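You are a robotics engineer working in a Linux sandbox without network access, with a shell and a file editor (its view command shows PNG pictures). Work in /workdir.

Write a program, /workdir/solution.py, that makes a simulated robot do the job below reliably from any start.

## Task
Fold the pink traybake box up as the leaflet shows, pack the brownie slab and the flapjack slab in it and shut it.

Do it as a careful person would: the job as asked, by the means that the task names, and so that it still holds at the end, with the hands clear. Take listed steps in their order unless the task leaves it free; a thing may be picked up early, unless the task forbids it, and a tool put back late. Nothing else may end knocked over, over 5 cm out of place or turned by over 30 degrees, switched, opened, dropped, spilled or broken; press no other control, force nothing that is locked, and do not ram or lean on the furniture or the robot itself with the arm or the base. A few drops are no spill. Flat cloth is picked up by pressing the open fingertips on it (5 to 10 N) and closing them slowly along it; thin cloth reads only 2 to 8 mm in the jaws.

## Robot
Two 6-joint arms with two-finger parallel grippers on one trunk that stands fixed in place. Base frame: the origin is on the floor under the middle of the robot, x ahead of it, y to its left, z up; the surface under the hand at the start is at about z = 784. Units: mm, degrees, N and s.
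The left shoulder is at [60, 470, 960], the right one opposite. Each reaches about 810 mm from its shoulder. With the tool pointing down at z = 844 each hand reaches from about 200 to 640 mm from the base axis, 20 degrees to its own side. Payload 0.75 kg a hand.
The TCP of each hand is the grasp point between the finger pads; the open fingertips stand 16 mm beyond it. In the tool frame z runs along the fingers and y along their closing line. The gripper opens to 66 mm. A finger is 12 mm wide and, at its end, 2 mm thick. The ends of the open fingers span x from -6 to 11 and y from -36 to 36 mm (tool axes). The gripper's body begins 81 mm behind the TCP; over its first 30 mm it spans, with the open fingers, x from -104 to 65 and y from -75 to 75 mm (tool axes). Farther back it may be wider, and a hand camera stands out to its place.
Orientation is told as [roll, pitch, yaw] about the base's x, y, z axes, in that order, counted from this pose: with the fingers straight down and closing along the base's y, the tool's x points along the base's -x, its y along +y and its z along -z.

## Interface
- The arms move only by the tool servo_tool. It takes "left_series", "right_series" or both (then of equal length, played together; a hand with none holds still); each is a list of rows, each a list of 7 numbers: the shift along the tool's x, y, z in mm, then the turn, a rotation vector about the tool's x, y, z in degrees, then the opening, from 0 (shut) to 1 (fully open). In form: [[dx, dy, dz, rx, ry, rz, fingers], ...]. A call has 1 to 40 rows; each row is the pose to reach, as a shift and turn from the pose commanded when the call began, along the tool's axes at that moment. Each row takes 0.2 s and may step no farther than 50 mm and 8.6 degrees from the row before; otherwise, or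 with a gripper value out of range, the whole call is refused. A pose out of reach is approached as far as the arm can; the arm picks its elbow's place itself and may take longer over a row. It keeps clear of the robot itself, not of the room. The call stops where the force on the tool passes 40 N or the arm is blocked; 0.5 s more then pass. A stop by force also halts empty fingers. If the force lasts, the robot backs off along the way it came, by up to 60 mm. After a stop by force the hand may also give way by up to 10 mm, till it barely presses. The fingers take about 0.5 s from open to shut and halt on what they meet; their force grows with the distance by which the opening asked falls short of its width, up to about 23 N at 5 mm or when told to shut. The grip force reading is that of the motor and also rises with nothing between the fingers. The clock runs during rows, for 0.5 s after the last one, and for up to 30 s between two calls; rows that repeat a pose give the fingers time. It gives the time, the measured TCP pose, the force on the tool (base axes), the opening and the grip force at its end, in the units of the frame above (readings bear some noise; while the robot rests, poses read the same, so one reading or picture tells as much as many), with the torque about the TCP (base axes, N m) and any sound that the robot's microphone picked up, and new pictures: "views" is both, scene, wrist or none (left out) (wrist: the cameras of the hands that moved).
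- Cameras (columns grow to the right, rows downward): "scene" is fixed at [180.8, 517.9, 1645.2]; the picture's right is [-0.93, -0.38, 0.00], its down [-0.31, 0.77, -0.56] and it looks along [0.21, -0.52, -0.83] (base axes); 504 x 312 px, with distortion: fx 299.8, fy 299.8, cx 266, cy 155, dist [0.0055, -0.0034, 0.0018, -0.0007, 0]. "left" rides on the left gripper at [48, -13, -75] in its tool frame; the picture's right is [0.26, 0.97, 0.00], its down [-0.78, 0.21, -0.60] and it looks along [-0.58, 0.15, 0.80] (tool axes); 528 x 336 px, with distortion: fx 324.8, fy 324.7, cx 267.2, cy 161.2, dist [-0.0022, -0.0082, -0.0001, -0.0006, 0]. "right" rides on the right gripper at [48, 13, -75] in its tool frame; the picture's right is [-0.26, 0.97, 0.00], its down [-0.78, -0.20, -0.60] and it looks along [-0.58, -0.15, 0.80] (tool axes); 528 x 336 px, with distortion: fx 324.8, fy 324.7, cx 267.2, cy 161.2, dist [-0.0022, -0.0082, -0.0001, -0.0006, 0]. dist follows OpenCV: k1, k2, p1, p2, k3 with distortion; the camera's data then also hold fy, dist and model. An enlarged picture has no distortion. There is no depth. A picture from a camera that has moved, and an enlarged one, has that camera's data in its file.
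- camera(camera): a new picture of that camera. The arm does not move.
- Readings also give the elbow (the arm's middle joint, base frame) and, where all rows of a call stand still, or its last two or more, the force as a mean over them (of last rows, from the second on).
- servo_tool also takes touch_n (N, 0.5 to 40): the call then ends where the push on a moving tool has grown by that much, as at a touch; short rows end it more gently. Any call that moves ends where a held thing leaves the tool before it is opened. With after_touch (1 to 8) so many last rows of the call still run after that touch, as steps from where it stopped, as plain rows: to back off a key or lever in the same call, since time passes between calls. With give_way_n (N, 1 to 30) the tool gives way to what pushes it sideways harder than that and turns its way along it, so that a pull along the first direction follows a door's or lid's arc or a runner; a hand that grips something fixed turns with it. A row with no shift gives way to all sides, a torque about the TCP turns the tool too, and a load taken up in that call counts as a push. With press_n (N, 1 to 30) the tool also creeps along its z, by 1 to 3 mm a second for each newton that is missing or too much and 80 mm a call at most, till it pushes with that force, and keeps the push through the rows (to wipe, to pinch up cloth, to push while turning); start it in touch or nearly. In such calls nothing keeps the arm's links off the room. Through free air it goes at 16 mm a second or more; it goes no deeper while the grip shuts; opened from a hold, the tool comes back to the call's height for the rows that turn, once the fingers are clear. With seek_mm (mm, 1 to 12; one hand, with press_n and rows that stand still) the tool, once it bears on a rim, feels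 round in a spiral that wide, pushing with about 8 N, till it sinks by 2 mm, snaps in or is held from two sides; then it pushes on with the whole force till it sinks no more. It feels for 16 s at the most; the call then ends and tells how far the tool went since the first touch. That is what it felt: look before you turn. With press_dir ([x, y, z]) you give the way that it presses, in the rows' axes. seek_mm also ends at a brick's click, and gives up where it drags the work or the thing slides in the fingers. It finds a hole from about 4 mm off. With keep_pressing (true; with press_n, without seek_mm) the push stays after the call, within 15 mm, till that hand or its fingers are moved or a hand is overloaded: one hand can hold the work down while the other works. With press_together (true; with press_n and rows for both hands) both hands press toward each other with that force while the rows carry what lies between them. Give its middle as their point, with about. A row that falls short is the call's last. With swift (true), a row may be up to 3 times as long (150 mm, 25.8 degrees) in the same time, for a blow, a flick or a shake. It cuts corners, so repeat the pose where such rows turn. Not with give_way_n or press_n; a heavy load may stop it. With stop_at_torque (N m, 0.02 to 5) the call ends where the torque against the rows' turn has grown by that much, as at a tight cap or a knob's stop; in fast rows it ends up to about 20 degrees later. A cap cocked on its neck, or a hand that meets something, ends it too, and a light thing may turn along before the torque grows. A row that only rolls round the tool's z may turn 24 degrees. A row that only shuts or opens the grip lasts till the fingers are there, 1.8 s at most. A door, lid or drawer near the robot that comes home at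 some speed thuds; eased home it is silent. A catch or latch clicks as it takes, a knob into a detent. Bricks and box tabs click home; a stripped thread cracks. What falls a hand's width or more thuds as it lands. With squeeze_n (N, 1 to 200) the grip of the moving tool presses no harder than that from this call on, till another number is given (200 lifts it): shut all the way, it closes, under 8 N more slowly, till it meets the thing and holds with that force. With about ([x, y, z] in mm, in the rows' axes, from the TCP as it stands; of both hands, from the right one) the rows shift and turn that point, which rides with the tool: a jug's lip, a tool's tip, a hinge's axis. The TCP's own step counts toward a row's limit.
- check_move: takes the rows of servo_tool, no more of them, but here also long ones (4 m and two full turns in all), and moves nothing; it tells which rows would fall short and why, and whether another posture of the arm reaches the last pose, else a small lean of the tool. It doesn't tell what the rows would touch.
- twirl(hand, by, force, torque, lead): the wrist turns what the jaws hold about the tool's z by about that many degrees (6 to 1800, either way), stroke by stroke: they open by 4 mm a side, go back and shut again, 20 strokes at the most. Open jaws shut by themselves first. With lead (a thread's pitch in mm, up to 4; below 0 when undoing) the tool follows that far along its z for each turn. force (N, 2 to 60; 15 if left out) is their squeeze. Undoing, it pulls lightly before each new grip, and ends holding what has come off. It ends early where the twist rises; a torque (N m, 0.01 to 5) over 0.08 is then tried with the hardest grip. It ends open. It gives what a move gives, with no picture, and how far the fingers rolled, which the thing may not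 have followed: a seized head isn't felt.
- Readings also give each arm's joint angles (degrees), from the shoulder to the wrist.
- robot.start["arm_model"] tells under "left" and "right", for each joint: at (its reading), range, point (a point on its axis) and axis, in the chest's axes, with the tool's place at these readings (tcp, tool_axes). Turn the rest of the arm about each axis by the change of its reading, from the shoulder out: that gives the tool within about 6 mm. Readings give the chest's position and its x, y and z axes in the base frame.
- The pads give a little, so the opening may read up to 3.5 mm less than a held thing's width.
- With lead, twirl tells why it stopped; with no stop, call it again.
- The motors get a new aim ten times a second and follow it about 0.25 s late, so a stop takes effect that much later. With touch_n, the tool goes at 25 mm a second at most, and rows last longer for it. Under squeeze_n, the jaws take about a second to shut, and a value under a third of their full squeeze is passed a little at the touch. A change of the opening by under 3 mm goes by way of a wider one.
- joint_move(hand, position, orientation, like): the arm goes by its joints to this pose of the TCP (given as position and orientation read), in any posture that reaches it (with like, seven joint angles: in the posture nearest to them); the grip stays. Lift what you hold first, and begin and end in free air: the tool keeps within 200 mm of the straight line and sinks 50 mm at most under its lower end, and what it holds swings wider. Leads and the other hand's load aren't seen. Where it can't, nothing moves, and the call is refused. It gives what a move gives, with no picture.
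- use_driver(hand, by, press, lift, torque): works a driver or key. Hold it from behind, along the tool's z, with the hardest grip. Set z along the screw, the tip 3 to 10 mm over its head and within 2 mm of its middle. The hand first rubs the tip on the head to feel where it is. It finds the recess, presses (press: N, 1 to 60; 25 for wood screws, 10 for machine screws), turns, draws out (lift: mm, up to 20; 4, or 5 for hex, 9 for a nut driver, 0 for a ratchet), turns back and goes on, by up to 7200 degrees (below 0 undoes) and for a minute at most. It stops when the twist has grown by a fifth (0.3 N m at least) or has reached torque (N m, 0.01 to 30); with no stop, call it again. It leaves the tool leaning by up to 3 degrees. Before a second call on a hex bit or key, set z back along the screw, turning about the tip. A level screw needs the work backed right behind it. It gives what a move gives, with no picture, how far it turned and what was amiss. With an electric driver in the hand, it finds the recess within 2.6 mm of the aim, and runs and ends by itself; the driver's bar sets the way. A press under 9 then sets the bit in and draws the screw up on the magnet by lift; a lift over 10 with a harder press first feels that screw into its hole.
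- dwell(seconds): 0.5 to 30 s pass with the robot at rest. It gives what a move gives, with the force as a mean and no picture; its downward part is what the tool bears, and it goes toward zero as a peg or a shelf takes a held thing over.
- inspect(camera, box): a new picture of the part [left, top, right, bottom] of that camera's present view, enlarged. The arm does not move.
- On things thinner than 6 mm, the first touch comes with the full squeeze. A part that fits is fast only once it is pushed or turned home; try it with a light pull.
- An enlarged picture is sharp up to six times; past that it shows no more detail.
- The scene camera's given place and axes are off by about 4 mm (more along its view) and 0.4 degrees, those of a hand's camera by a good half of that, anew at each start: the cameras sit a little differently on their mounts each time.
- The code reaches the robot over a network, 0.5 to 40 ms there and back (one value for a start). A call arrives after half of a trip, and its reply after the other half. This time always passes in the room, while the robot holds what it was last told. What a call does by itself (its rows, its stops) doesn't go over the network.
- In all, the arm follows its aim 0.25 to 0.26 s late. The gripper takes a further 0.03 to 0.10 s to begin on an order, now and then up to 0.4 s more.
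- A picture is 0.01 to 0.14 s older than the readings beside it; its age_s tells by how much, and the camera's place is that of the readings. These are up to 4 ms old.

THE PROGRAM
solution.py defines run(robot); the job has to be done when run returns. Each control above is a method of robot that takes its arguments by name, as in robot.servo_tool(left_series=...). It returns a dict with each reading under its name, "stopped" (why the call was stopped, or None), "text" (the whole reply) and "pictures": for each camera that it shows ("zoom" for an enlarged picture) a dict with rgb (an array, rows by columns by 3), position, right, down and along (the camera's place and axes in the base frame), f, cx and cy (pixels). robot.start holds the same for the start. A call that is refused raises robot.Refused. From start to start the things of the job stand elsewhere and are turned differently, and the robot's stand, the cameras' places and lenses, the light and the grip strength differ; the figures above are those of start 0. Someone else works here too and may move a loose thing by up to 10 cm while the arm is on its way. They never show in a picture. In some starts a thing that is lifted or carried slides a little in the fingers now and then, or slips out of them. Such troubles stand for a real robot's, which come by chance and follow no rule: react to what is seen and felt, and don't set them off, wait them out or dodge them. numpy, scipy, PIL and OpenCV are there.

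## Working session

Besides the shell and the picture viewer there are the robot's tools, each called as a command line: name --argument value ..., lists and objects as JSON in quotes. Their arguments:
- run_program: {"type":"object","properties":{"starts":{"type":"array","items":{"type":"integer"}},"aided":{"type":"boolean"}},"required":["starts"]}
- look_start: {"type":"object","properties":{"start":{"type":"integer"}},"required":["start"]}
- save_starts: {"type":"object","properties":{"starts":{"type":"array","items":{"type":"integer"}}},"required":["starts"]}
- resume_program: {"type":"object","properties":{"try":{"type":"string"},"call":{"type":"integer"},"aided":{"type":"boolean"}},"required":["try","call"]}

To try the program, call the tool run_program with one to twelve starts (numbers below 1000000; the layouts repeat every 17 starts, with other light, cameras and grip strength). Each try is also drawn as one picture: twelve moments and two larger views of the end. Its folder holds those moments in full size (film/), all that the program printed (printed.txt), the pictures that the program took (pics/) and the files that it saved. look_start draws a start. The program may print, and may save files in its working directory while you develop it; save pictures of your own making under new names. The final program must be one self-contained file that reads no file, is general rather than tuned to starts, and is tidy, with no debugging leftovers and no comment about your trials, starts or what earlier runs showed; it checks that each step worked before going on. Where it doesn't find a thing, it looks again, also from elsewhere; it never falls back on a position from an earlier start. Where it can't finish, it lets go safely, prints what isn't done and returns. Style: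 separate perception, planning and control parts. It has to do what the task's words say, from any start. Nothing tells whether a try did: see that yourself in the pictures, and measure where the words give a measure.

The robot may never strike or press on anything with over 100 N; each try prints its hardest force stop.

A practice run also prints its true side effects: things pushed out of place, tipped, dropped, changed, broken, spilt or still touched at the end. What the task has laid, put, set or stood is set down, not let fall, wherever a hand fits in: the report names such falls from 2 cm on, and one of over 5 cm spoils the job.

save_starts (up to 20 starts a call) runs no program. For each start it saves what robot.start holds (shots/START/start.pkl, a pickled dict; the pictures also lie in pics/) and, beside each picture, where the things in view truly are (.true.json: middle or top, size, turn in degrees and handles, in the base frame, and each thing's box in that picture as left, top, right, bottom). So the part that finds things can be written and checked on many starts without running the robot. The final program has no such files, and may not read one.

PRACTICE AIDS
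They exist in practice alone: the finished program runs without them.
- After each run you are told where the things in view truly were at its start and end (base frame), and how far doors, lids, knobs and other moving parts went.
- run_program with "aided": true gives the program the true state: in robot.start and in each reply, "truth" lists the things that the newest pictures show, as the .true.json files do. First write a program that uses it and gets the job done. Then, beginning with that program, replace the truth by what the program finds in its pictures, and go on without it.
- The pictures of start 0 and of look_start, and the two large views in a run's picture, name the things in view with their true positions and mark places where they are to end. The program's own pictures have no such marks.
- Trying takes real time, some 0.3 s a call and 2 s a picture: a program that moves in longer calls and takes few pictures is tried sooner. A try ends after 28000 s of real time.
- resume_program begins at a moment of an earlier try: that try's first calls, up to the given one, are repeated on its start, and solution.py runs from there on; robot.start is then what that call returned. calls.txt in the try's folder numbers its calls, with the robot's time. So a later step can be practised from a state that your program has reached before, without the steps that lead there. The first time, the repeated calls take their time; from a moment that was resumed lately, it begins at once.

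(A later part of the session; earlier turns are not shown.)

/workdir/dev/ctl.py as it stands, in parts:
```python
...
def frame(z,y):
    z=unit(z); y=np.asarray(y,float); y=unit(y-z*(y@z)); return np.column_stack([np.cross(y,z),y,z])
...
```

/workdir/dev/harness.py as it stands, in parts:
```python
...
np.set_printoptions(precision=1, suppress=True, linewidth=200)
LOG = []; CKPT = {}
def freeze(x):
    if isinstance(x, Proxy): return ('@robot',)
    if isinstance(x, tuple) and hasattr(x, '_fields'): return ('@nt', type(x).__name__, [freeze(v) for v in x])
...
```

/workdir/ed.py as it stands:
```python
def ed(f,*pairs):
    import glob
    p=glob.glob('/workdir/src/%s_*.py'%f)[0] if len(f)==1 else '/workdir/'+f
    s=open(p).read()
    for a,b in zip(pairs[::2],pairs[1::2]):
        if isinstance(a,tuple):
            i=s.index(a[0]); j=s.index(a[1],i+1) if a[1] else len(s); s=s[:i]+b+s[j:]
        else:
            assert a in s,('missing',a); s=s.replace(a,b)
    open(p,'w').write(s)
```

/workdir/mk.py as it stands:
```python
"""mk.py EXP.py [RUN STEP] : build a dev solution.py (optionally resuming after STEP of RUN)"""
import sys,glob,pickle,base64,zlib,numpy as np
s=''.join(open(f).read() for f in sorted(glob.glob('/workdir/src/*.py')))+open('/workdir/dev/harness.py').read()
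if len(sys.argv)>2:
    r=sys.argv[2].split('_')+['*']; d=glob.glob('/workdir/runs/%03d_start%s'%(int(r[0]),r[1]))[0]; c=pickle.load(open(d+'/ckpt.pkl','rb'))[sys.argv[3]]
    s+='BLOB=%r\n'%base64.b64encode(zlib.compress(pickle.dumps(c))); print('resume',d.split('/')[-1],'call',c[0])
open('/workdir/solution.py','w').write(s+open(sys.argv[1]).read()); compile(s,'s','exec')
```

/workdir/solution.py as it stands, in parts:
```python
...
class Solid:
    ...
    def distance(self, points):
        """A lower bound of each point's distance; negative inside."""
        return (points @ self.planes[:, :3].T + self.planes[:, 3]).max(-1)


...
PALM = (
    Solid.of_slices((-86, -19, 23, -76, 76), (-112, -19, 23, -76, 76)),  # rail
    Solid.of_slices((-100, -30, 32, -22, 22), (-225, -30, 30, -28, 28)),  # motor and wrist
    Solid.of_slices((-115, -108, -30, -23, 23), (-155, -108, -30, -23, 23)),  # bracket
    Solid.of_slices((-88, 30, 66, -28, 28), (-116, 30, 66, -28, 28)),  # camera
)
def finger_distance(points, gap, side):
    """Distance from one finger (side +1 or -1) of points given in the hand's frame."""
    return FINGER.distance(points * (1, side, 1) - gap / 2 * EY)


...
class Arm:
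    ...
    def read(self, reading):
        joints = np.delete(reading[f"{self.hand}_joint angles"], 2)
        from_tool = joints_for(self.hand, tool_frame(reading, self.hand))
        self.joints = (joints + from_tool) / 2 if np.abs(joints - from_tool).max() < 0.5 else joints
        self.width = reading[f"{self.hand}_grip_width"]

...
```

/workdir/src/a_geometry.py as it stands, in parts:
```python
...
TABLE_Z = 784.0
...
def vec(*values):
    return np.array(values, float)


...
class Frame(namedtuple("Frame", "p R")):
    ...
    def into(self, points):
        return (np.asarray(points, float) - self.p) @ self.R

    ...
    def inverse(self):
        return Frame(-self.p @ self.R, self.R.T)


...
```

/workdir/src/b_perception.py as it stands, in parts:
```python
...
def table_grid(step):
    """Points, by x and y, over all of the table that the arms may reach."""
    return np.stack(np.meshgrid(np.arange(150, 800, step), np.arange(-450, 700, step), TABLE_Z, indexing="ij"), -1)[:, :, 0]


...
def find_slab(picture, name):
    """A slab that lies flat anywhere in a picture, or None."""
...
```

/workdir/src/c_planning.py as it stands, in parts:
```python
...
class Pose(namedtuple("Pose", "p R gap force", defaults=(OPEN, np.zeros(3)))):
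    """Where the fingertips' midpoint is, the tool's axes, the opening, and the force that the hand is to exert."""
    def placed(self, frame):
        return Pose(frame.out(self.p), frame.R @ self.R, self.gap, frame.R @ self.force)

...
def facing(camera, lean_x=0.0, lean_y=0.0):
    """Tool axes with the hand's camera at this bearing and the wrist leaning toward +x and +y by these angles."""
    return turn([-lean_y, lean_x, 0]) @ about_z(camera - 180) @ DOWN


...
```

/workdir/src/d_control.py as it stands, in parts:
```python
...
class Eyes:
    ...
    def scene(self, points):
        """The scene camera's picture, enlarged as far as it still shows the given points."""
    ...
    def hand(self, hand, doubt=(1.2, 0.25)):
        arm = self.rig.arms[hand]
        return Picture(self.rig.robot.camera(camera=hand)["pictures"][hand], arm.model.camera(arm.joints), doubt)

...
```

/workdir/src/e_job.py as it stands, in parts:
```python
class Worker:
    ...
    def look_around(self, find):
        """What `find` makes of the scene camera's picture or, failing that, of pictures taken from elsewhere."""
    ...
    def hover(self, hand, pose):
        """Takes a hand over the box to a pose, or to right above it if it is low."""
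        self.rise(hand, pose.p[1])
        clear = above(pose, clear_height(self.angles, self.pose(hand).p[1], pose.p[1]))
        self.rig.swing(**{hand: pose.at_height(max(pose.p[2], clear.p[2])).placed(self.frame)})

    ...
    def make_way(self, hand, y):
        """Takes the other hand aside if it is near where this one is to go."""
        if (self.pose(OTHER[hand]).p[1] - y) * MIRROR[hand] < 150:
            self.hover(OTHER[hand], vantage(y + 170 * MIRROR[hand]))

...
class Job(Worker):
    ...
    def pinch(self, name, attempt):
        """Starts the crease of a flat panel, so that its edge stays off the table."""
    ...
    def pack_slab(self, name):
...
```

```bash
cd /workdir && python3 - <<'E'
from ed import ed
ed('e',('    def look_around(self, find):','    # ---- moving ----'),'''    def look_around(self, find, from_afar=True):
        """What `find` makes of the scene camera's picture or, failing that, of pictures taken from elsewhere."""
        def in_scene():
            return find(self.eyes.scene(table_grid(100.0)[1:-1, 1:-1].reshape(-1, 3))) if from_afar else None

        found = in_scene()
        for x, y in product((300, 440), (-170, -40, -300, 90)):
            if found:
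                break
            self.make_way("right", self.frame.into((x, y, 0))[1])
            self.hover("right", Pose(vec(x, y, TABLE_Z + 230), facing(180, 14)).placed(self.frame.inverse()))
            found = find(self.eyes.hand("right")) or in_scene()
        return found

''',
'lambda _: self.pack_slab(name), tries=6)','partial(self.pack_slab, name), tries=6)',
'    def pack_slab(self, name):','    def pack_slab(self, name, attempt):',
'slab = self.look_around(lambda picture: find_slab(picture, name))','slab = self.look_around(lambda picture: find_slab(picture, name), from_afar=attempt % 2 == 0)',
'''                    lambda attempt: self.pinch(name, attempt), enough=lambda: True)''','''                    partial(self.pinch, name), enough=lambda: True)''')
E
cat src/a_geometry.py
```

```text
"""Fold the pink traybake box, pack the brownie and the flapjack in it and shut it.

The file has four parts: geometry (box, hand and arm models), perception (finding
things and calibrating the arms from pictures), planning (hand paths in the box's
frame) and control (running the paths, and the job with its checks).

Box frame: origin on the table under the middle of the base, Y toward the lid,
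X toward the far side wall, Z up. Units are mm, degrees, N and s.
"""
import re
from collections import namedtuple
from contextlib import suppress
from copy import copy
from itertools import product

import cv2
import numpy as np
from scipy import ndimage
from scipy.spatial import ConvexHull

# =============================================================================
# Geometry
# =============================================================================

TABLE_Z = 784.0
TABLE_FRICTION = 0.58
HANDS = ("left", "right")
OTHER = {"left": "right", "right": "left"}
EX, EY, EZ = np.eye(3)


def vec(*values):
    return np.array(values, float)


def unit(v):
    return np.asarray(v, float) / np.linalg.norm(v)


def units(rows):
    return rows / (np.linalg.norm(rows, axis=-1, keepdims=True) + 1e-12)


def sin(degrees):
    return np.sin(np.radians(degrees))


def cos(degrees):
    return np.cos(np.radians(degrees))


def bearing(x, y):
    return np.degrees(np.arctan2(y, x))


def wrap(degrees, period=360.0):
    return (degrees + period / 2) % period - period / 2


def turn(rotation_vector):
    """Rotation matrix of a rotation vector in degrees."""
    return cv2.Rodrigues(np.radians(np.asarray(rotation_vector, float)))[0]


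def turn_of(matrix):
    """Rotation vector, in degrees, of a rotation matrix."""
    axis = vec(matrix[2, 1] - matrix[1, 2], matrix[0, 2] - matrix[2, 0], matrix[1, 0] - matrix[0, 1]) / 2
    size = np.linalg.norm(axis)
    return axis * bearing((np.trace(matrix) - 1) / 2, size) / max(size, 1e-12)


def about_y(degrees):
    c, s = cos(degrees), sin(degrees)
    return np.array([[c, 0, s], [0, 1, 0], [-s, 0, c]])


def about_z(degrees):
    c, s = cos(degrees), sin(degrees)
    return np.array([[c, -s, 0], [s, c, 0], [0, 0, 1]])


class Frame(namedtuple("Frame", "p R")):
    """A rigid placement: origin p and axes R (as columns)."""

    @staticmethod
    def on_table(x, y, yaw):
        return Frame(vec(x, y, TABLE_Z), about_z(yaw))

    @property
    def yaw(self):
        return bearing(self.R[0, 0], self.R[1, 0])

    def out(self, points):
        return np.asarray(points, float) @ self.R.T + self.p

    def into(self, points):
        return (np.asarray(points, float) - self.p) @ self.R

    def times(self, other):
        return Frame(self.out(other.p), self.R @ other.R)

    def inverse(self):
        return Frame(-self.p @ self.R, self.R.T)


# ---- the box ----------------------------------------------------------------

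CARD = 2.8
SIDES = {"near": -1, "far": 1}
Panel = namedtuple("Panel", "parent hinge outward outline")


def _panels():
    """The blank's panels as they lie flat, each after the panel that it hangs on."""
    def across(*half):
        return np.array(list(half) + [(-x, y) for x, y in half[::-1]], float)

    def strip(parent, y, *half):
        return Panel(parent, vec(0, y, CARD / 2), np.sign(y) * EY, across(*half))

    panels = {
        "base": Panel(None, None, None, across((81.5, -76.5), (81.5, 76.5))),
        "front wall": strip("base", -76.5, (83.1, -76.5), (83.1, -135.6)),
        "wall top": strip("front wall", -135.6, (78.7, -135.6), (78.7, -142.5)),
        "inner wall": strip("wall top", -142.5, (78.7, -142.5), (75.6, -198.1), (62, -198.1), (60, -201.1),
                            (29, -201.1), (27, -198.1)),
        "back wall": strip("base", 76.5, (81.4, 76.5), (81.4, 135.6)),
        "lid": strip("back wall", 135.6, (77.7, 135.6), (77.7, 278.7)),
        "flap": strip("lid", 278.7, (72.2, 278.7), (60.5, 328.3)),
    }
    ear = np.array([(84.5, 73.2), (138.8, 73.2), (138.8, 112.3), (129, 132.3), (84.5, 132.3)])
    wall = np.array([(81.5, -73.4), (140.7, -73.4), (140.7, 73.4), (81.5, 73.4)])
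    wing = np.array([(77.7, 141.9), (91.5, 146.7), (104.7, 157.6), (117.3, 174.7), (128.3, 197.8),
                     (128.3, 251), (77.7, 270.7)])
    for side, sx in SIDES.items():
        panels[f"{side} side"] = Panel("base", vec(81.5 * sx, 0, CARD / 2), sx * EX, wall * (sx, 1))
        panels[f"{side} wing"] = Panel("lid", vec(77 * sx, 0, CARD / 2), sx * EX, wing * (sx, 1))
        for end, sy in (("front", -1), ("back", 1)):
            panels[f"{side} {end} ear"] = Panel(f"{side} side", vec(0, 73.2 * sy, CARD / 2), sy * EY, ear * (sx, sy))
    return panels


PANELS = _panels()
CREASES = list(PANELS)[1:]
FRONT = ("front wall", "wall top", "inner wall")
BACK = ("back wall", "lid", "flap")
LOCKED = dict.fromkeys([*FRONT, *(f"{side} {part}" for side in SIDES for part in ("side", "front ear"))], 90.0)
SPRUNG_OPEN = dict(zip(FRONT, (52, 45, 60)))  # where the rolled front comes to rest if its tabs haven't caught
Box = namedtuple("Box", "frame angles")


def hangs_on(name, crease):
    return name is not None and (name == crease or hangs_on(PANELS[name].parent, crease))


def slope(name, angles):
    """By how much a panel is turned by its own crease and the parallel ones that it hangs on."""
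    return sum(angle for crease, angle in angles.items() if hangs_on(name, crease))


def panel_frames(angles):
    """For each panel, the frame that takes its points from the flat blank to the folded box."""
    frames = {"base": Frame(np.zeros(3), np.eye(3))}
    for name, panel in PANELS.items():
        if panel.parent:
            R = turn(np.cross(panel.outward, EZ) * angles.get(name, 0.0))
            frames[name] = frames[panel.parent].times(Frame(panel.hinge - R @ panel.hinge, R))
    return frames


def lifted(points, z):
    return np.column_stack([points, np.full(len(points), z)])


def rim_points(outline, step):
    """Points about `step` apart round a polygon."""
    return np.vstack([np.linspace(a, b, int(np.linalg.norm(b - a) / step) + 1, endpoint=False)
                      for a, b in zip(outline, np.roll(outline, -1, 0))])


def box_corners(angles):
    return np.vstack([frame.out(lifted(PANELS[name].outline, 0)) for name, frame in panel_frames(angles).items()])


def rest_angle(held_at):
    """Where a crease springs back to after it has been held at an angle for some seconds."""
    return 0.64 * max(0.0, held_at - 12)


SLABS = ("brownie", "flapjack")
SLAB = vec(46, 110, 18)  # a slab's frame lies on the table, with Y along its length
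SLAB_CORNERS = np.array([(1, 1, 0), (-1, 1, 0), (-1, -1, 0), (1, -1, 0)]) * SLAB / 2
BAND = 50.0  # length of the paper band round its middle

# ---- the hand ---------------------------------------------------------------

OPEN = 66.0
TIP = vec(2.5, 0, 16)  # the point midway between the fingertips, in the tool frame
DOWN = np.diag([-1.0, 1.0, -1.0])


class Solid:
    """A convex body."""

    def __init__(self, points):
        self.points = np.array(points, float)
        self.planes = np.unique(ConvexHull(self.points).equations.round(6), axis=0)

    @staticmethod
    def of_slices(*slices):
        """From rectangles (z, x from, x to, y from, y to)."""
        return Solid([(x, y, z) for z, x0, x1, y0, y1 in slices for x in (x0, x1) for y in (y0, y1)])

    def distance(self, points):
        """A lower bound of each point's distance; negative inside."""
        return (points @ self.planes[:, :3].T + self.planes[:, 3]).max(-1)


# In tool axes, from TIP; the finger is the one on the +y side, with the jaws shut.
FINGER = Solid.of_slices((0, -5.2, 5.2, 0, 2.3), (-58, -23, 26, 5, 27), (-72, -27, 28, 6, 30), (-90, -19, 19, 6, 30))
PALM = (
    Solid.of_slices((-86, -19, 23, -76, 76), (-112, -19, 23, -76, 76)),  # rail
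    Solid.of_slices((-100, -30, 32, -22, 22), (-225, -30, 30, -28, 28)),  # motor and wrist
    Solid.of_slices((-115, -108, -30, -23, 23), (-155, -108, -30, -23, 23)),  # bracket
    Solid.of_slices((-88, 30, 66, -28, 28), (-116, 30, 66, -28, 28)),  # camera
)


def finger_distance(points, gap, side):
    """Distance from one finger (side +1 or -1) of points given in the hand's frame."""
    return FINGER.distance(points * (1, side, 1) - gap / 2 * EY)


def hand_distance(points, gap):
    return np.min([finger_distance(points, gap, side) for side in (1, -1)] + [s.distance(points) for s in PALM], 0)


def hand_corners(gap):
    """The corners of each of the hand's solids."""
    return [(FINGER.points + gap / 2 * EY) * (1, side, 1) for side in (1, -1)] + [s.points for s in PALM]


# ---- the arms ---------------------------------------------------------------

SHOULDER = {"left": vec(60, 470, 960), "right": vec(60, -470, 960)}
MIRROR = {"left": -1, "right": 1}
UPPER_ARM, FOREARM, WRIST_TO_TCP = vec(59.55, 0, 300), 300.0, 199.7
JOINT_RANGE = np.array([[-175, 175], [-104, 70], [24, 178], [-172, 172], [-103, 124], [-172, 172.0]])
STAND_FRONT, STAND_TOP = 182.0, 833.0
Chain = namedtuple("Chain", "points axes tool")


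def chain(hand, q):
    """A point on each joint's axis, the axes, and the tool's frame."""
    s, shoulder = MIRROR[hand], SHOULDER[hand]
    R0 = about_z(s * q[0])
    R1 = R0 @ about_y(q[1])
    R2 = R1 @ about_y(q[2])
    R3 = R2 @ about_z(s * q[3])
    R = R3 @ about_y(q[4]) @ about_z(s * q[5])
    elbow = shoulder + R1 @ UPPER_ARM
    wrist = elbow + FOREARM * R2[:, 2]
    return Chain(np.array([shoulder, shoulder, elbow, wrist, wrist, wrist]),
                 np.array([s * EZ, R0[:, 1], R0[:, 1], s * R2[:, 2], R3[:, 1], s * R[:, 2]]),
                 Frame(wrist + WRIST_TO_TCP * R[:, 2], R))


def joints_for(hand, tool):
    """Joint angles, elbow up and wrist bent down, for a tool frame; the arm is straight where it is too far."""
    s = MIRROR[hand]
    w = tool.p - WRIST_TO_TCP * tool.R[:, 2] - SHOULDER[hand]
    upper, crank = np.linalg.norm(UPPER_ARM), bearing(UPPER_ARM[2], UPPER_ARM[0])
    bend = np.degrees(np.arccos(np.clip((w @ w - upper ** 2 - FOREARM ** 2) / (2 * upper * FOREARM), -1, 1)))
    swing = bearing(w[0], w[1])
    lift = bearing(w[2], np.hypot(w[0], w[1])) - bearing(upper + FOREARM * cos(bend), FOREARM * sin(bend))
    M = (about_z(swing) @ about_y(lift + bend)).T @ tool.R
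    return vec(s * swing, lift - crank, bend + crank, s * bearing(M[0, 2], M[1, 2]),
               bearing(M[2, 2], np.hypot(M[0, 2], M[1, 2])), s * bearing(-M[2, 0], M[2, 1]))


def gravity_levers(links):
    """Gravity's torque on each joint per unit of weight out along the upper arm, forearm, tool z and tool x."""
    points, axes, tool = links
    arms = np.array([(points[2] - points[1]) / FOREARM, (points[3] - points[2]) / FOREARM, tool.R[:, 2], tool.R[:, 0]])
    levers = np.outer(axes[:, 1], arms[:, 0]) - np.outer(axes[:, 0], arms[:, 1])
    levers[2:, 0] = levers[3:, 1] = 0
    return levers


class ArmModel:
    """Tells from the joint readings where the fingertips and the hand's camera truly are."""

    # Unknowns: joint offsets, camera shift and tilt, stand shift and tilt, flex under weight, link lengths.
    OFFSET, CAMERA_SHIFT, CAMERA_TILT = slice(0, 6), slice(6, 9), slice(9, 12)
    STAND_SHIFT, STAND_TILT, FLEX, LENGTH = slice(12, 15), slice(15, 17), slice(17, 21), slice(21, 23)
    USUAL = np.r_[np.zeros(17), 0, 0.3, 0, 0, -1.5, -0.7]
    SPREAD = np.r_[[1.5] * 3, [3] * 3, [2.3] * 3, [0.25] * 3, 4, 4, 2, 0.7, 0.7, 0.7, 0.7, 0.4, 0.4, 2, 2]

    def __init__(self, hand, errors=USUAL):
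        self.hand, self.errors = hand, np.array(errors)
        s = MIRROR[hand]
        right, along = unit([-0.2559 * s, 0.9667, 0]), unit([-0.5767, -0.15266 * s, 0.8025])
        mount = Frame(vec(47.7, 12.65 * s, -74.8), np.column_stack([right, np.cross(along, right), along]))
        self.mount = Frame(errors[self.CAMERA_SHIFT] - TIP, turn(errors[self.CAMERA_TILT])).times(mount)
        tilt = turn([*errors[self.STAND_TILT], 0])
        self.stand = Frame(SHOULDER[hand] - tilt @ SHOULDER[hand] + errors[self.STAND_SHIFT], tilt)

    def tips(self, q):
        levers = gravity_levers(chain(self.hand, q))
        load = np.r_[levers[1:3] @ (1, 0.5, 0.15, 0), levers[3:5, 2]]
        points, _, tool = chain(self.hand, q + self.errors[self.OFFSET] + np.r_[0, self.errors[self.FLEX] * load, 0])
        longer = self.errors[self.LENGTH] @ (points[2:4] - points[1:3]) / FOREARM
        return self.stand.times(Frame(tool.out(TIP) + longer, tool.R))

    def camera(self, q):
        return self.tips(q).times(self.mount)

    def readings_for(self, tips):
        """The joint readings at which the fingertips are truly at this frame."""
        aim = Frame(tips.p - tips.R @ TIP - 15 * unit(tips.p - SHOULDER[self.hand]), tips.R)
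        for _ in range(4):
            got = self.tips(joints_for(self.hand, aim))
            aim = Frame(aim.p + tips.p - got.p, tips.R @ got.R.T @ aim.R)
        return joints_for(self.hand, aim)


def reachable(model, tips):
    q = model.readings_for(tips)
    return bool(np.all(q > JOINT_RANGE[:, 0]) and np.all(q < JOINT_RANGE[:, 1]))
```

```bash
cd /workdir && python3 - <<'E'
from ed import ed
ed('a','from copy import copy\n','from copy import copy\nfrom functools import partial\n')
E
cat src/*.py > solution.py; python3 -m pyflakes solution.py 2>&1 | head; cat > t/unused.py <<'E'
import re,ast,collections
s=open('/workdir/solution.py').read(); t=ast.parse(s); c=collections.Counter(re.findall(r'\w+',s))
names=set()
for n in ast.walk(t):
    if isinstance(n,(ast.FunctionDef,ast.ClassDef)): names.add(n.name)
    if isinstance(n,ast.Name) and isinstance(n.ctx,ast.Store): names.add(n.id)
    if isinstance(n,ast.arg): names.add(n.arg)
    if isinstance(n,ast.alias): names.add(n.asname or n.name)
print('once:',[n for n in names if c[n]==1])
print('long:',sum(len(l)>120 for l in s.split('\n')),max(map(len,s.split('\n'))))
E
python3 t/unused.py; time python3 dry.py 5 | tail -5
```

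```text
python3.13: No module named pyflakes
once: ['hand_distance', 'run']
long: 28 142Traceback (most recent call last):
  File "solution.py", line 2002, in run
    step()
    ~~~~^^
  File "solution.py", line 1567, in survey
    self.ensure("calibrate the arms", lambda: self.agreeing_views() >= 5, self.study_blank)
    ~~~~~~~~~~~^^^^^^^^^^^^^^^^^^^^^^^^^^^^^^^^^^^^^^^^^^^^^^^^^^^^^^^^^^^^^^^^^^^^^^^^^^^^
  File "solution.py", line 1404, in ensure
    act(attempt)
    ~~~^^^^^^^^^
  File "/workdir/dry.py", line 81, in study
    job.rig.swing(**{hand:pose}); job.views.append(View(hand,arm.joints,None,0))
    ~~~~~~~~~~~~~^^^^^^^^^^^^^^^
  File "solution.py", line 1316, in swing
    self.move(**paths, step=42, spin=8)
    ~~~~~~~~~^^^^^^^^^^^^^^^^^^^^^^^^^^
  File "solution.py", line 1257, in move
    self._send(commands, options)
    ~~~~~~~~~~^^^^^^^^^^^^^^^^^^^
  File "/workdir/dry.py", line 26, in send
    job=JOB[0]; n=len(next(iter(SEQ.values()),[])); W={}
        ^^^
NameError: name 'JOB' is not defined. Did you mean: 'Job'?

During handling of the above exception, another exception occurred:

Traceback (most recent call last):
  File "/workdir/dry.py", line 91, in <module>
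    G['run'](F)
    ~~~~~~~~^^^
  File "solution.py", line 2008, in run
    job.back_off()
    ~~~~~~~~~~~~^^
  File "solution.py", line 1502, in back_off
    step(hand)
    ~~~~^^^^^^
  File "solution.py", line 1508, in draw_back
    self.rig.release(hand, 12)
    ~~~~~~~~~~~~~~~~^^^^^^^^^^
  File "solution.py", line 1347, in release
    self._send({hand: [Pose(*arm.commanded, arm.pose.gap)]}, options)
    ~~~~~~~~~~^^^^^^^^^^^^^^^^^^^^^^^^^^^^^^^^^^^^^^^^^^^^^^^^^^^^^^^
  File "/workdir/dry.py", line 26, in send
    job=JOB[0]; n=len(next(iter(SEQ.values()),[])); W={}
        ^^^
NameError: name 'JOB' is not defined. Did you mean: 'Job'?

real	0m0.781s
user	0m0.863s
sys	0m0.065s
```

```bash
cd /workdir && grep -n "hand_distance" *.py t/*.py dev/*.py | grep -v ^solution | cut -c1-100; python3 - <<'E'
from ed import ed
ed('a','''def hand_distance(points, gap):
    return np.min([finger_distance(points, gap, side) for side in (1, -1)] + [s.distance(points) for s in PALM], 0)


''','')
ed('dev/harness.py','LOG = []; CKPT = {}\n','''LOG = []; CKPT = {}
def hand_distance(points, gap): return np.min([finger_distance(points, gap, side) for side in (1, -1)] + [s.distance(points) for s in PALM], 0)
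''')
E
cat dev/x1.py; python3 mk.py dev/x1.py; time python3 dry.py 5 | tail -5; cat src/*.py > solution.py; python3 t/unused.py
```

```text
cl.py:7:def hands(a,b): return min(hand_distance((pts(a)-b.p)@b.R,b.gap).min(),hand_distance((pts(b)
cl.py:8:def panel(p,name,ang): return hand_distance((panel_frames(ang)[name].out(lifted(rim_points(P
design.py:16:            a,b=L[min(i,len(L)-1)],R[min(i,len(R)-1)]; note('hands',hand_distance((pts(
design.py:23:                note(h[0]+':'+short(m),2*(hand_distance((Q-p.p)@p.R,p.gap).min()-1.4))
dry.py:40:        note('hands',hand_distance((pts(P['left'])-P['right'].p)@P['right'].R,P['right'].g
dry.py:50:                    note(h[0]+':'+short(m),hand_distance((job.frame.out(Q)-p.p)@p.R,p.gap)
t/hc.py:12:    c=min(hand_distance((pts(L.shifted(z=z))-r.p)@r.R,9).min() for z in (0,14) for r in [
t/hc2.py:8:    c=min(hand_distance((pts(L.shifted(z=z))-r.p)@r.R,9).min() for z in (0,14,40) for r i
t/hc2.py:10:    w=hand_distance((W-L.p)@L.R,0).min()
t/p1.py:8:    while hand_distance((top-p.p)@R,0).min()>0: p=p.shifted(z=-0.5)
t/p2.py:8:    while hand_distance((top-p.p)@R,0).min()>0: p=p.shifted(z=-0.5)
t/p3.py:13:    for _ in range(5): p=p.shifted(z=-hand_distance((top-p.p)@R,0).min())
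t/p3.py:16:    L,Rr=make(v); c=lambda p:hand_distance((O-p.p)@p.R,p.gap).min()-1.4
t/p4.py:13:    L,Rr=make(v); c=lambda p:hand_distance((O-p.p)@p.R,p.gap).min()-1.4
USE_TRUTH = False
== shut 0 t995
   shut/lower_lid l.palmz=16
   shut/lower_lid l.palmz=16 r:FR=0
== back_off 0 t1048
== end 0 t1057
once: ['run']
long: 28 142
real	0m19.345s
user	0m19.234s
sys	0m0.296s
```

run_program --starts '[128,129,130,131,132,133,134,135,136,137,138,141]'

```text
start 128: the program ran to its end; ended at 1100 s after 554 calls; force stops 0; side effects: none; picture: runs/068_start128/film.png
truly, at the start (base frame, mm): pink traybake box middle [421.0, 159.0, 785.0], turned -17.0 degrees; brownie slab middle [415.0, -131.0, 793.0], turned 153.0 degrees; pink traybake box inside top [421.0, 161.0, 787.0], turned -17.0 degrees; flapjack slab middle [616.0, -102.0, 793.0], turned -138.0 degrees; pink traybake box left side middle [315.0, 192.0, 785.0], turned to -0.0 degrees (shut 90.0, open 0.0); pink traybake box left back ear middle [345.0, 290.0, 785.0], turned to 0.0 degrees (shut 90.0, open 0.0); pink traybake box back wall middle [452.0, 261.0, 785.0], turned to -0.0 degrees (shut 90.0, open 0.0); pink traybake box left front ear middle [285.0, 93.0, 785.0], turned to -0.0 degrees (shut 90.0, open 0.0); pink traybake box front wall middle [390.0, 58.0, 785.0], turned to -0.0 degrees (shut 90.0, open 0.0); pink traybake box left lid wing middle [387.0, 390.0, 785.0], turned to 0.0 degrees (shut 90.0, open 0.0); pink traybake box wall top middle [380.0, 26.0, 785.0], turned to -0.0 degrees (shut 90.0, open 0.0); pink traybake box right side middle [527.0, 127.0, 785.0], turned to -0.0 degrees (shut 90.0, open 0.0); pink traybake box lid middle [481.0, 358.0, 785.0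], turned to 0.0 degrees (shut 90.0, open 0.0); pink traybake box right back ear middle [557.0, 225.0, 785.0], turned to 0.0 degrees (shut 90.0, open 0.0); pink traybake box inner wall middle [371.0, -5.0, 785.0], turned to -0.0 degrees (shut 90.0, open 0.0); pink traybake box right front ear middle [497.0, 29.0, 785.0], turned to -0.0 degrees (shut 90.0, open 0.0)
truly, at the end (base frame, mm): pink traybake box middle [406.0, -33.0, 785.0], turned -1.0 degrees; pink traybake box wall top middle [405.0, -106.0, 844.0], turned to 92.2 degrees (shut 90.0, open 0.0); pink traybake box front wall middle [405.0, -110.0, 815.0], turned to 89.5 degrees (shut 90.0, open 0.0); pink traybake box inner wall middle [405.0, -102.0, 815.0], turned to 87.1 degrees (shut 90.0, open 0.0); pink traybake box lid flap middle [405.0, -98.0, 813.0], turned to 85.5 degrees (shut 90.0, open 0.0); bundled apron middle [418.0, 802.0, 844.0], turned -82.0 degrees; bundled apron middle [420.0, 815.0, 806.0], turned -90.0 degrees; pink traybake box back wall middle [407.0, 45.0, 815.0], turned to 88.0 degrees (shut 90.0, open 0.0); pink traybake box lid middle [406.0, -26.0, 841.0], turned to 94.4 degrees (shut 90.0, open 0.0); pink traybake box left side middle [324.0, -32.0, 815.0], turned to 89.7 degrees (shut 90.0, open 0.0)
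truly, parts that move: pink traybake box left side turns from 90 (shut) to 0 (open) degrees: -0 at the start, -0 to 148.1 on the way, 89.7 at the end; pink traybake box left back ear turns from 90 (shut) to 0 (open) degrees: 0 at the start, -33.1 to 145.3 on the way, 89.5 at the end; pink traybake box back wall turns from 90 (shut) to 0 (open) degrees: -0 at the start, -0.3 to 90.4 on the way, 88 at the end; pink traybake box left front ear turns from 90 (shut) to 0 (open) degrees: -0 at the start, -33.1 to 147.2 on the way, 89.6 at the end; pink traybake box front wall turns from 90 (shut) to 0 (open) degrees: -0 at the start, -0.2 to 90.4 on the way, 89.5 at the end; pink traybake box left lid wing turns from 90 (shut) to 0 (open) degrees: 0 at the start, 0 to 157.6 on the way, 93.5 at the end; pink traybake box wall top turns from 90 (shut) to 0 (open) degrees: -0 at the start, -0 to 97.6 on the way, 92.2 at the end; pink traybake box right side turns from 90 (shut) to 0 (open) degrees: -0 at the start, -0 to 147 on the way, 89.7 at the end
The box is folded, packed and shut.

start 129: the program ran to its end; ended at 1168 s after 583 calls; force stops 0; side effects: none; picture: runs/068_start129/film.png
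truly, at the start (base frame, mm): pink traybake box middle [381.0, -2.0, 785.0], turned 2.0 degrees; brownie slab middle [262.0, -198.0, 793.0], turned 76.0 degrees; pink traybake box inside top [381.0, -1.0, 787.0], turned 2.0 degrees; flapjack slab middle [554.0, -205.0, 793.0], turned -17.0 degrees; pink traybake box back wall middle [377.0, 104.0, 785.0], turned to -0.0 degrees (shut 90.0, open 0.0); pink traybake box left back ear middle [266.0, 96.0, 785.0], turned to 0.0 degrees (shut 90.0, open 0.0); pink traybake box left side middle [270.0, -7.0, 785.0], turned to 0.0 degrees (shut 90.0, open 0.0); pink traybake box lid middle [373.0, 205.0, 785.0], turned to 0.0 degrees (shut 90.0, open 0.0); pink traybake box right back ear middle [488.0, 104.0, 785.0], turned to 0.0 degrees (shut 90.0, open 0.0); pink traybake box left lid wing middle [274.0, 204.0, 785.0], turned to 0.0 degrees (shut 90.0, open 0.0); pink traybake box right side middle [492.0, 2.0, 785.0], turned to -0.0 degrees (shut 90.0, open 0.0); pink traybake box inner wall middle [388.0, -174.0, 785.0], turned to 0.0 degrees (shut 90.0, open 0.0); pink traybake box front wall middle [385.0, -109.0, 785.0], turned to 0.0 degrees (shut 90.0, open 0.0); pink traybake box left front ear middle [274.0, -109.0, 785.0], turned to -0.0 degrees (shut 90.0, open 0.0); pink traybake box wall top middle [386.0, -141.0, 785.0], turned to -0.0 degrees (shut 90.0, open 0.0); pink traybake box right lid wing middle [472.0, 212.0, 785.0], turned to 0.0 degrees (shut 90.0, open 0.0)
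truly, at the end (base frame, mm): pink traybake box middle [401.0, -29.0, 785.0], turned 0.0 degrees; bundled apron middle [368.0, 702.0, 844.0], turned -82.0 degrees; bundled apron middle [370.0, 715.0, 806.0], turned -90.0 degrees; pink traybake box wall top middle [400.0, -102.0, 844.0], turned to 92.0 degrees (shut 90.0, open 0.0); pink traybake box front wall middle [400.0, -105.0, 815.0], turned to 89.5 degrees (shut 90.0, open 0.0); pink traybake box inner wall middle [401.0, -98.0, 815.0], turned to 87.3 degrees (shut 90.0, open 0.0); pink traybake box lid flap middle [401.0, -94.0, 813.0], turned to 85.3 degrees (shut 90.0, open 0.0); pink traybake box back wall middle [402.0, 49.0, 815.0], turned to 88.0 degrees (shut 90.0, open 0.0); pink traybake box lid middle [401.0, -22.0, 841.0], turned to 94.5 degrees (shut 90.0, open 0.0)
truly, parts that move: pink traybake box back wall turns from 90 (shut) to 0 (open) degrees: -0 at the start, -0.4 to 90.4 on the way, 88 at the end; pink traybake box left back ear turns from 90 (shut) to 0 (open) degrees: 0 at the start, -28.5 to 145.6 on the way, 89.5 at the end; pink traybake box left side turns from 90 (shut) to 0 (open) degrees: 0 at the start, 0 to 147.2 on the way, 89.7 at the end; pink traybake box lid turns from 90 (shut) to 0 (open) degrees: 0 at the start, -2.6 to 94.5 on the way, 94.5 at the end; pink traybake box right back ear turns from 90 (shut) to 0 (open) degrees: 0 at the start, -30.4 to 147.2 on the way, 89.5 at the end; pink traybake box left lid wing turns from 90 (shut) to 0 (open) degrees: 0 at the start, 0 to 157.2 on the way, 93.4 at the end; pink traybake box right side turns from 90 (shut) to 0 (open) degrees: -0 at the start, -0 to 147.6 on the way, 89.7 at the end; pink traybake box inner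 wall turns from 90 (shut) to 0 (open) degrees: 0 at the start, 0 to 107.3 on the way, 87.3 at the end
The box is folded, packed and shut.

start 130: the program ran to its end; ended at 1121 s after 562 calls; force stops 0; side effects: none; picture: runs/068_start130/film.png
truly, at the start (base frame, mm): pink traybake box middle [455.0, 19.0, 785.0], turned -4.0 degrees; brownie slab middle [311.0, -239.0, 793.0], turned 87.0 degrees; pink traybake box inside top [455.0, 21.0, 787.0], turned -4.0 degrees; flapjack slab middle [487.0, -266.0, 793.0], turned -16.0 degrees; pink traybake box left back ear middle [352.0, 130.0, 785.0], turned to 0.0 degrees (shut 90.0, open 0.0); pink traybake box left side middle [344.0, 28.0, 785.0], turned to -0.0 degrees (shut 90.0, open 0.0); pink traybake box back wall middle [463.0, 125.0, 785.0], turned to -0.0 degrees (shut 90.0, open 0.0); pink traybake box left lid wing middle [372.0, 237.0, 785.0], turned to 0.0 degrees (shut 90.0, open 0.0); pink traybake box left front ear middle [336.0, -75.0, 785.0], turned to -0.0 degrees (shut 90.0, open 0.0); pink traybake box inner wall middle [442.0, -152.0, 785.0], turned to 0.0 degrees (shut 90.0, open 0.0); pink traybake box lid middle [471.0, 226.0, 785.0], turned to 0.0 degrees (shut 90.0, open 0.0); pink traybake box wall top middle [444.0, -120.0, 785.0], turned to -0.0 degrees (shut 90.0, open 0.0); pink traybake box front wall middle [447.0, -87.0, 785.0], turned to -0.0 degrees (shut 90.0, open 0.0); pink traybake box right back ear middle [574.0, 113.0, 785.0], turned to 0.0 degrees (shut 90.0, open 0.0); pink traybake box right side middle [566.0, 10.0, 785.0], turned to -0.0 degrees (shut 90.0, open 0.0); pink traybake box right lid wing middle [571.0, 221.0,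 785.0], turned to 0.0 degrees (shut 90.0, open 0.0)
truly, at the end (base frame, mm): pink traybake box middle [409.0, -32.0, 785.0], turned -1.0 degrees; pink traybake box wall top middle [408.0, -106.0, 844.0], turned to 91.3 degrees (shut 90.0, open 0.0); pink traybake box front wall middle [408.0, -109.0, 815.0], turned to 89.5 degrees (shut 90.0, open 0.0); pink traybake box inner wall middle [408.0, -102.0, 815.0], turned to 88.0 degrees (shut 90.0, open 0.0); pink traybake box lid flap middle [408.0, -98.0, 813.0], turned to 85.3 degrees (shut 90.0, open 0.0); pink traybake box left back ear middle [358.0, 42.0, 815.0], turned to 89.5 degrees (shut 90.0, open 0.0); pink traybake box back wall middle [410.0, 45.0, 815.0], turned to 88.0 degrees (shut 90.0, open 0.0); pink traybake box lid middle [409.0, -25.0, 841.0], turned to 94.5 degrees (shut 90.0, open 0.0)
truly, parts that move: pink traybake box left back ear turns from 90 (shut) to 0 (open) degrees: 0 at the start, -34.4 to 147.3 on the way, 89.5 at the end; pink traybake box left side turns from 90 (shut) to 0 (open) degrees: -0 at the start, -0 to 148.4 on the way, 89.7 at the end; pink traybake box back wall turns from 90 (shut) to 0 (open) degrees: -0 at the start, -0.6 to 90.4 on the way, 88 at the end; pink traybake box left lid wing turns from 90 (shut) to 0 (open) degrees: 0 at the start, 0 to 158.4 on the way, 94.4 at the end; pink traybake box left front ear turns from 90 (shut) to 0 (open) degrees: -0 at the start, -34.5 to 144.4 on the way, 89.6 at the end; pink traybake box inner wall turns from 90 (shut) to 0 (open) degrees: 0 at the start, 0 to 104.2 on the way, 88 at the end; pink traybake box lid turns from 90 (shut) to 0 (open) degrees: 0 at the start, -2.6 to 94.5 on the way, 94.5 at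 the end; pink traybake box wall top turns from 90 (shut) to 0 (open) degrees: -0 at the start, -0.1 to 97.2 on the way, 91.3 at the end
The box is folded, packed and shut.

start 131: the program ran to its end; ended at 996 s after 527 calls; force stops 0; side effects: none; picture: runs/068_start131/film.png
truly, at the start (base frame, mm): pink traybake box middle [472.0, 204.0, 785.0], turned 31.0 degrees; brownie slab middle [359.0, -60.0, 793.0], turned 11.0 degrees; pink traybake box inside top [471.0, 206.0, 787.0], turned 31.0 degrees; flapjack slab middle [492.0, -80.0, 793.0], turned 17.0 degrees; pink traybake box left back ear middle [324.0, 234.0, 785.0], turned to 0.0 degrees (shut 90.0, open 0.0); pink traybake box left front ear middle [431.0, 59.0, 785.0], turned to -0.0 degrees (shut 90.0, open 0.0); pink traybake box left side middle [377.0, 147.0, 785.0], turned to -0.0 degrees (shut 90.0, open 0.0); pink traybake box back wall middle [417.0, 295.0, 785.0], turned to -0.0 degrees (shut 90.0, open 0.0); pink traybake box left lid wing middle [278.0, 333.0, 785.0], turned to 0.0 degrees (shut 90.0, open 0.0); pink traybake box lid middle [365.0, 382.0, 785.0], turned to 0.0 degrees (shut 90.0, open 0.0); pink traybake box inner wall middle [562.0, 58.0, 785.0], turned to -0.0 degrees (shut 90.0, open 0.0); pink traybake box wall top middle [545.0, 86.0, 785.0], turned to -0.0 degrees (shut 90.0, open 0.0); pink traybake box right back ear middle [514.0, 350.0, 785.0], turned to 0.0 degrees (shut 90.0, open 0.0); pink traybake box front wall middle [528.0, 114.0, 785.0], turned to -0.0 degrees (shut 90.0, open 0.0); pink traybake box right side middle [567.0, 262.0, 785.0], turned to -0.0 degrees (shut 90.0, open 0.0); pink traybake box right lid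 wing middle [448.0, 436.0, 785.0], turned to 0.0 degrees (shut 90.0, open 0.0)
truly, at the end (base frame, mm): pink traybake box middle [407.0, -18.0, 785.0], turned 1.0 degrees; brownie slab middle [377.0, -17.0, 796.0], turned -90.0 degrees; pink traybake box inside top [407.0, -17.0, 787.0], turned 1.0 degrees; flapjack slab middle [434.0, -17.0, 796.0], turned 91.0 degrees; pink traybake box lid flap middle [403.0, 284.0, 791.0], turned to 13.9 degrees (shut 90.0, open 0.0); pink traybake box left lid wing middle [305.0, 191.0, 790.0], turned to 13.7 degrees (shut 90.0, open 0.0); pink traybake box lid middle [404.0, 189.0, 785.0], turned to -0.0 degrees (shut 90.0, open 0.0); pink traybake box right lid wing middle [503.0, 194.0, 788.0], turned to 8.3 degrees (shut 90.0, open 0.0); pink traybake box wall top middle [408.0, -92.0, 844.0], turned to 91.7 degrees (shut 90.0, open 0.0); pink traybake box front wall middle [409.0, -95.0, 815.0], turned to 89.5 degrees (shut 90.0, open 0.0); pink traybake box inner wall middle [408.0, -88.0, 815.0], turned to 87.6 degrees (shut 90.0, open 0.0); pink traybake box back wall middle [406.0, 88.0, 785.0], turned to 0.0 degrees (shut 90.0, open 0.0); pink traybake box left back ear middle [354.0, 56.0, 815.0], turned to 85.6 degrees (shut 90.0, open 0.0); pink traybake box right back ear middle [459.0, 58.0, 815.0], turned to 85.6 degrees (shut 90.0, open 0.0)
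truly, parts that move: pink traybake box left back ear turns from 90 (shut) to 0 (open) degrees: 0 at the start, -30.6 to 145.6 on the way, 85.6 at the end; pink traybake box left front ear turns from 90 (shut) to 0 (open) degrees: -0 at the start, -30.6 to 146.2 on the way, 89.6 at the end; pink traybake box left side turns from 90 (shut) to 0 (open) degrees: -0 at the start, -0 to 147.6 on the way, 89.6 at the end; pink traybake box back wall turns from 90 (shut) to 0 (open) degrees: -0 at the start, -0.4 to 0.1 on the way, 0 at the end; pink traybake box left lid wing turns from 90 (shut) to 0 (open) degrees: 0 at the start, 0 to 32.8 on the way, 13.7 at the end; pink traybake box lid turns from 90 (shut) to 0 (open) degrees: 0 at the start, -0.1 to 0.1 on the way, -0 at the end; pink traybake box inner wall turns from 90 (shut) to 0 (open) degrees: -0 at the start, -0 to 108.4 on the way, 87.6 at the end; pink traybake box wall top turns from 90 (shut) to 0 (open) degrees: -0 at the start, -0 to 97.5 on the way, 91.7 at the end
Trouble while trying to fold the near wing: the right hand can't reach that far
Trouble while trying to fold the near wing: the right hand can't reach that far
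Trouble while trying to fold the near wing: the right hand can't reach that far
Not done (couldn't fold the near wing): the lid isn't shut.

start 132: the program ran to its end; ended at 1118 s after 561 calls; force stops 0; side effects: none; picture: runs/068_start132/film.png
truly, at the start (base frame, mm): pink traybake box middle [423.0, 193.0, 785.0], turned -2.0 degrees; brownie slab middle [308.0, -47.0, 793.0], turned 98.0 degrees; pink traybake box inside top [423.0, 195.0, 787.0], turned -2.0 degrees; flapjack slab middle [595.0, -38.0, 793.0], turned -132.0 degrees; pink traybake box left back ear middle [315.0, 299.0, 785.0], turned to 0.0 degrees (shut 90.0, open 0.0); pink traybake box left side middle [312.0, 196.0, 785.0], turned to -0.0 degrees (shut 90.0, open 0.0); pink traybake box back wall middle [426.0, 299.0, 785.0], turned to -0.0 degrees (shut 90.0, open 0.0); pink traybake box left lid wing middle [330.0, 407.0, 785.0], turned to 0.0 degrees (shut 90.0, open 0.0); pink traybake box left front ear middle [309.0, 94.0, 785.0], turned to -0.0 degrees (shut 90.0, open 0.0); pink traybake box lid middle [429.0, 400.0, 785.0], turned to 0.0 degrees (shut 90.0, open 0.0); pink traybake box front wall middle [420.0, 87.0, 785.0], turned to -0.0 degrees (shut 90.0, open 0.0); pink traybake box right back ear middle [537.0, 292.0, 785.0], turned to 0.0 degrees (shut 90.0, open 0.0); pink traybake box right side middle [534.0, 190.0, 785.0], turned to -0.0 degrees (shut 90.0, open 0.0); pink traybake box wall top middle [419.0, 54.0, 785.0], turned to -0.0 degrees (shut 90.0, open 0.0); pink traybake box right lid wing middle [529.0, 401.0, 785.0], turned to 0.0 degrees (shut 90.0, open 0.0); pink traybake box inner wall middle [418.0, 22.0, 785.0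], turned to -0.0 degrees (shut 90.0, open 0.0)
truly, at the end (base frame, mm): pink traybake box middle [408.0, -33.0, 785.0], turned 0.0 degrees; pink traybake box wall top middle [408.0, -107.0, 844.0], turned to 89.7 degrees (shut 90.0, open 0.0); pink traybake box front wall middle [408.0, -110.0, 815.0], turned to 89.5 degrees (shut 90.0, open 0.0); pink traybake box inner wall middle [408.0, -103.0, 815.0], turned to 89.6 degrees (shut 90.0, open 0.0); pink traybake box lid flap middle [408.0, -98.0, 816.0], turned to 86.7 degrees (shut 90.0, open 0.0); pink traybake box back wall middle [409.0, 45.0, 815.0], turned to 87.9 degrees (shut 90.0, open 0.0); pink traybake box lid middle [408.0, -26.0, 843.0], turned to 93.2 degrees (shut 90.0, open 0.0)
truly, parts that move: pink traybake box left back ear turns from 90 (shut) to 0 (open) degrees: 0 at the start, -30.1 to 144.8 on the way, 89.5 at the end; pink traybake box left side turns from 90 (shut) to 0 (open) degrees: -0 at the start, -0 to 147.5 on the way, 89.5 at the end; pink traybake box back wall turns from 90 (shut) to 0 (open) degrees: -0 at the start, -0.4 to 90.4 on the way, 87.9 at the end; pink traybake box left lid wing turns from 90 (shut) to 0 (open) degrees: 0 at the start, 0 to 158.8 on the way, 94.7 at the end; pink traybake box left front ear turns from 90 (shut) to 0 (open) degrees: -0 at the start, -30.2 to 142.8 on the way, 89.6 at the end; pink traybake box lid turns from 90 (shut) to 0 (open) degrees: 0 at the start, -2.6 to 93.2 on the way, 93.2 at the end; pink traybake box front wall turns from 90 (shut) to 0 (open) degrees: -0 at the start, -0.2 to 90.4 on the way, 89.5 at the end; pink traybake box right back ear turns from 90 (shut) to 0 (open) degrees: 0 at the start, -26.9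 to 145.6 on the way, 89.5 at the end
The box is folded, packed and shut.

start 133: the program ran to its end; ended at 1117 s after 568 calls; force stops 0; side effects: none; picture: runs/068_start133/film.png
truly, at the start (base frame, mm): pink traybake box middle [383.0, 103.0, 785.0], turned -12.0 degrees; brownie slab middle [419.0, -192.0, 793.0], turned 17.0 degrees; pink traybake box inside top [383.0, 104.0, 787.0], turned -12.0 degrees; flapjack slab middle [585.0, -175.0, 793.0], turned 48.0 degrees; pink traybake box left side middle [274.0, 126.0, 785.0], turned to -0.0 degrees (shut 90.0, open 0.0); pink traybake box left back ear middle [296.0, 227.0, 785.0], turned to 0.0 degrees (shut 90.0, open 0.0); pink traybake box back wall middle [405.0, 206.0, 785.0], turned to -0.0 degrees (shut 90.0, open 0.0); pink traybake box left front ear middle [252.0, 26.0, 785.0], turned to -0.0 degrees (shut 90.0, open 0.0); pink traybake box front wall middle [360.0, -1.0, 785.0], turned to -0.0 degrees (shut 90.0, open 0.0); pink traybake box wall top middle [353.0, -33.0, 785.0], turned to -0.0 degrees (shut 90.0, open 0.0); pink traybake box right side middle [491.0, 79.0, 785.0], turned to -0.0 degrees (shut 90.0, open 0.0); pink traybake box inner wall middle [346.0, -65.0, 785.0], turned to -0.0 degrees (shut 90.0, open 0.0); pink traybake box right back ear middle [513.0, 179.0, 785.0], turned to 0.0 degrees (shut 90.0, open 0.0); pink traybake box right front ear middle [469.0, -22.0, 785.0], turned to -0.0 degrees (shut 90.0, open 0.0); pink traybake box lid middle [427.0, 305.0, 785.0], turned to 0.0 degrees (shut 90.0, open 0.0); pink traybake box left lid wing middle [331.0, 330.0, 785.0], turned to 0.0 degrees (shut 90.0, open 0.0)
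truly, at the end (base frame, mm): pink traybake box middle [403.0, -32.0, 785.0], turned 1.0 degrees; bundled apron middle [418.0, 752.0, 844.0], turned -82.0 degrees; pink traybake box wall top middle [403.0, -106.0, 844.0], turned to 92.0 degrees (shut 90.0, open 0.0); pink traybake box left front ear middle [351.0, -106.0, 815.0], turned to 89.6 degrees (shut 90.0, open 0.0); pink traybake box front wall middle [403.0, -109.0, 815.0], turned to 89.5 degrees (shut 90.0, open 0.0); pink traybake box inner wall middle [403.0, -102.0, 815.0], turned to 87.3 degrees (shut 90.0, open 0.0); pink traybake box lid flap middle [403.0, -97.0, 813.0], turned to 85.4 degrees (shut 90.0, open 0.0); bundled apron middle [420.0, 765.0, 806.0], turned -90.0 degrees; pink traybake box back wall middle [402.0, 45.0, 815.0], turned to 88.0 degrees (shut 90.0, open 0.0); pink traybake box lid middle [403.0, -25.0, 841.0], turned to 94.4 degrees (shut 90.0, open 0.0)
truly, parts that move: pink traybake box left side turns from 90 (shut) to 0 (open) degrees: -0 at the start, -0 to 147.7 on the way, 89.7 at the end; pink traybake box left back ear turns from 90 (shut) to 0 (open) degrees: 0 at the start, -30.8 to 145.7 on the way, 89.5 at the end; pink traybake box back wall turns from 90 (shut) to 0 (open) degrees: -0 at the start, -0.8 to 90.4 on the way, 88 at the end; pink traybake box left front ear turns from 90 (shut) to 0 (open) degrees: -0 at the start, -30.9 to 144.3 on the way, 89.6 at the end; pink traybake box front wall turns from 90 (shut) to 0 (open) degrees: -0 at the start, -0.2 to 90.4 on the way, 89.5 at the end; pink traybake box wall top turns from 90 (shut) to 0 (open) degrees: -0 at the start, -0 to 96 on the way, 92 at the end; pink traybake box right side turns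 from 90 (shut) to 0 (open) degrees: -0 at the start, -0 to 147.2 on the way, 89.7 at the end; pink traybake box inner wall turns from 90 (shut) to 0 (open) degrees: -0 at the start, -0 to 107.6 on the way, 87.3 at the end
The box is folded, packed and shut.

start 134: the program ran to its end; ended at 1120 s after 559 calls; force stops 0; side effects: none; picture: runs/068_start134/film.png
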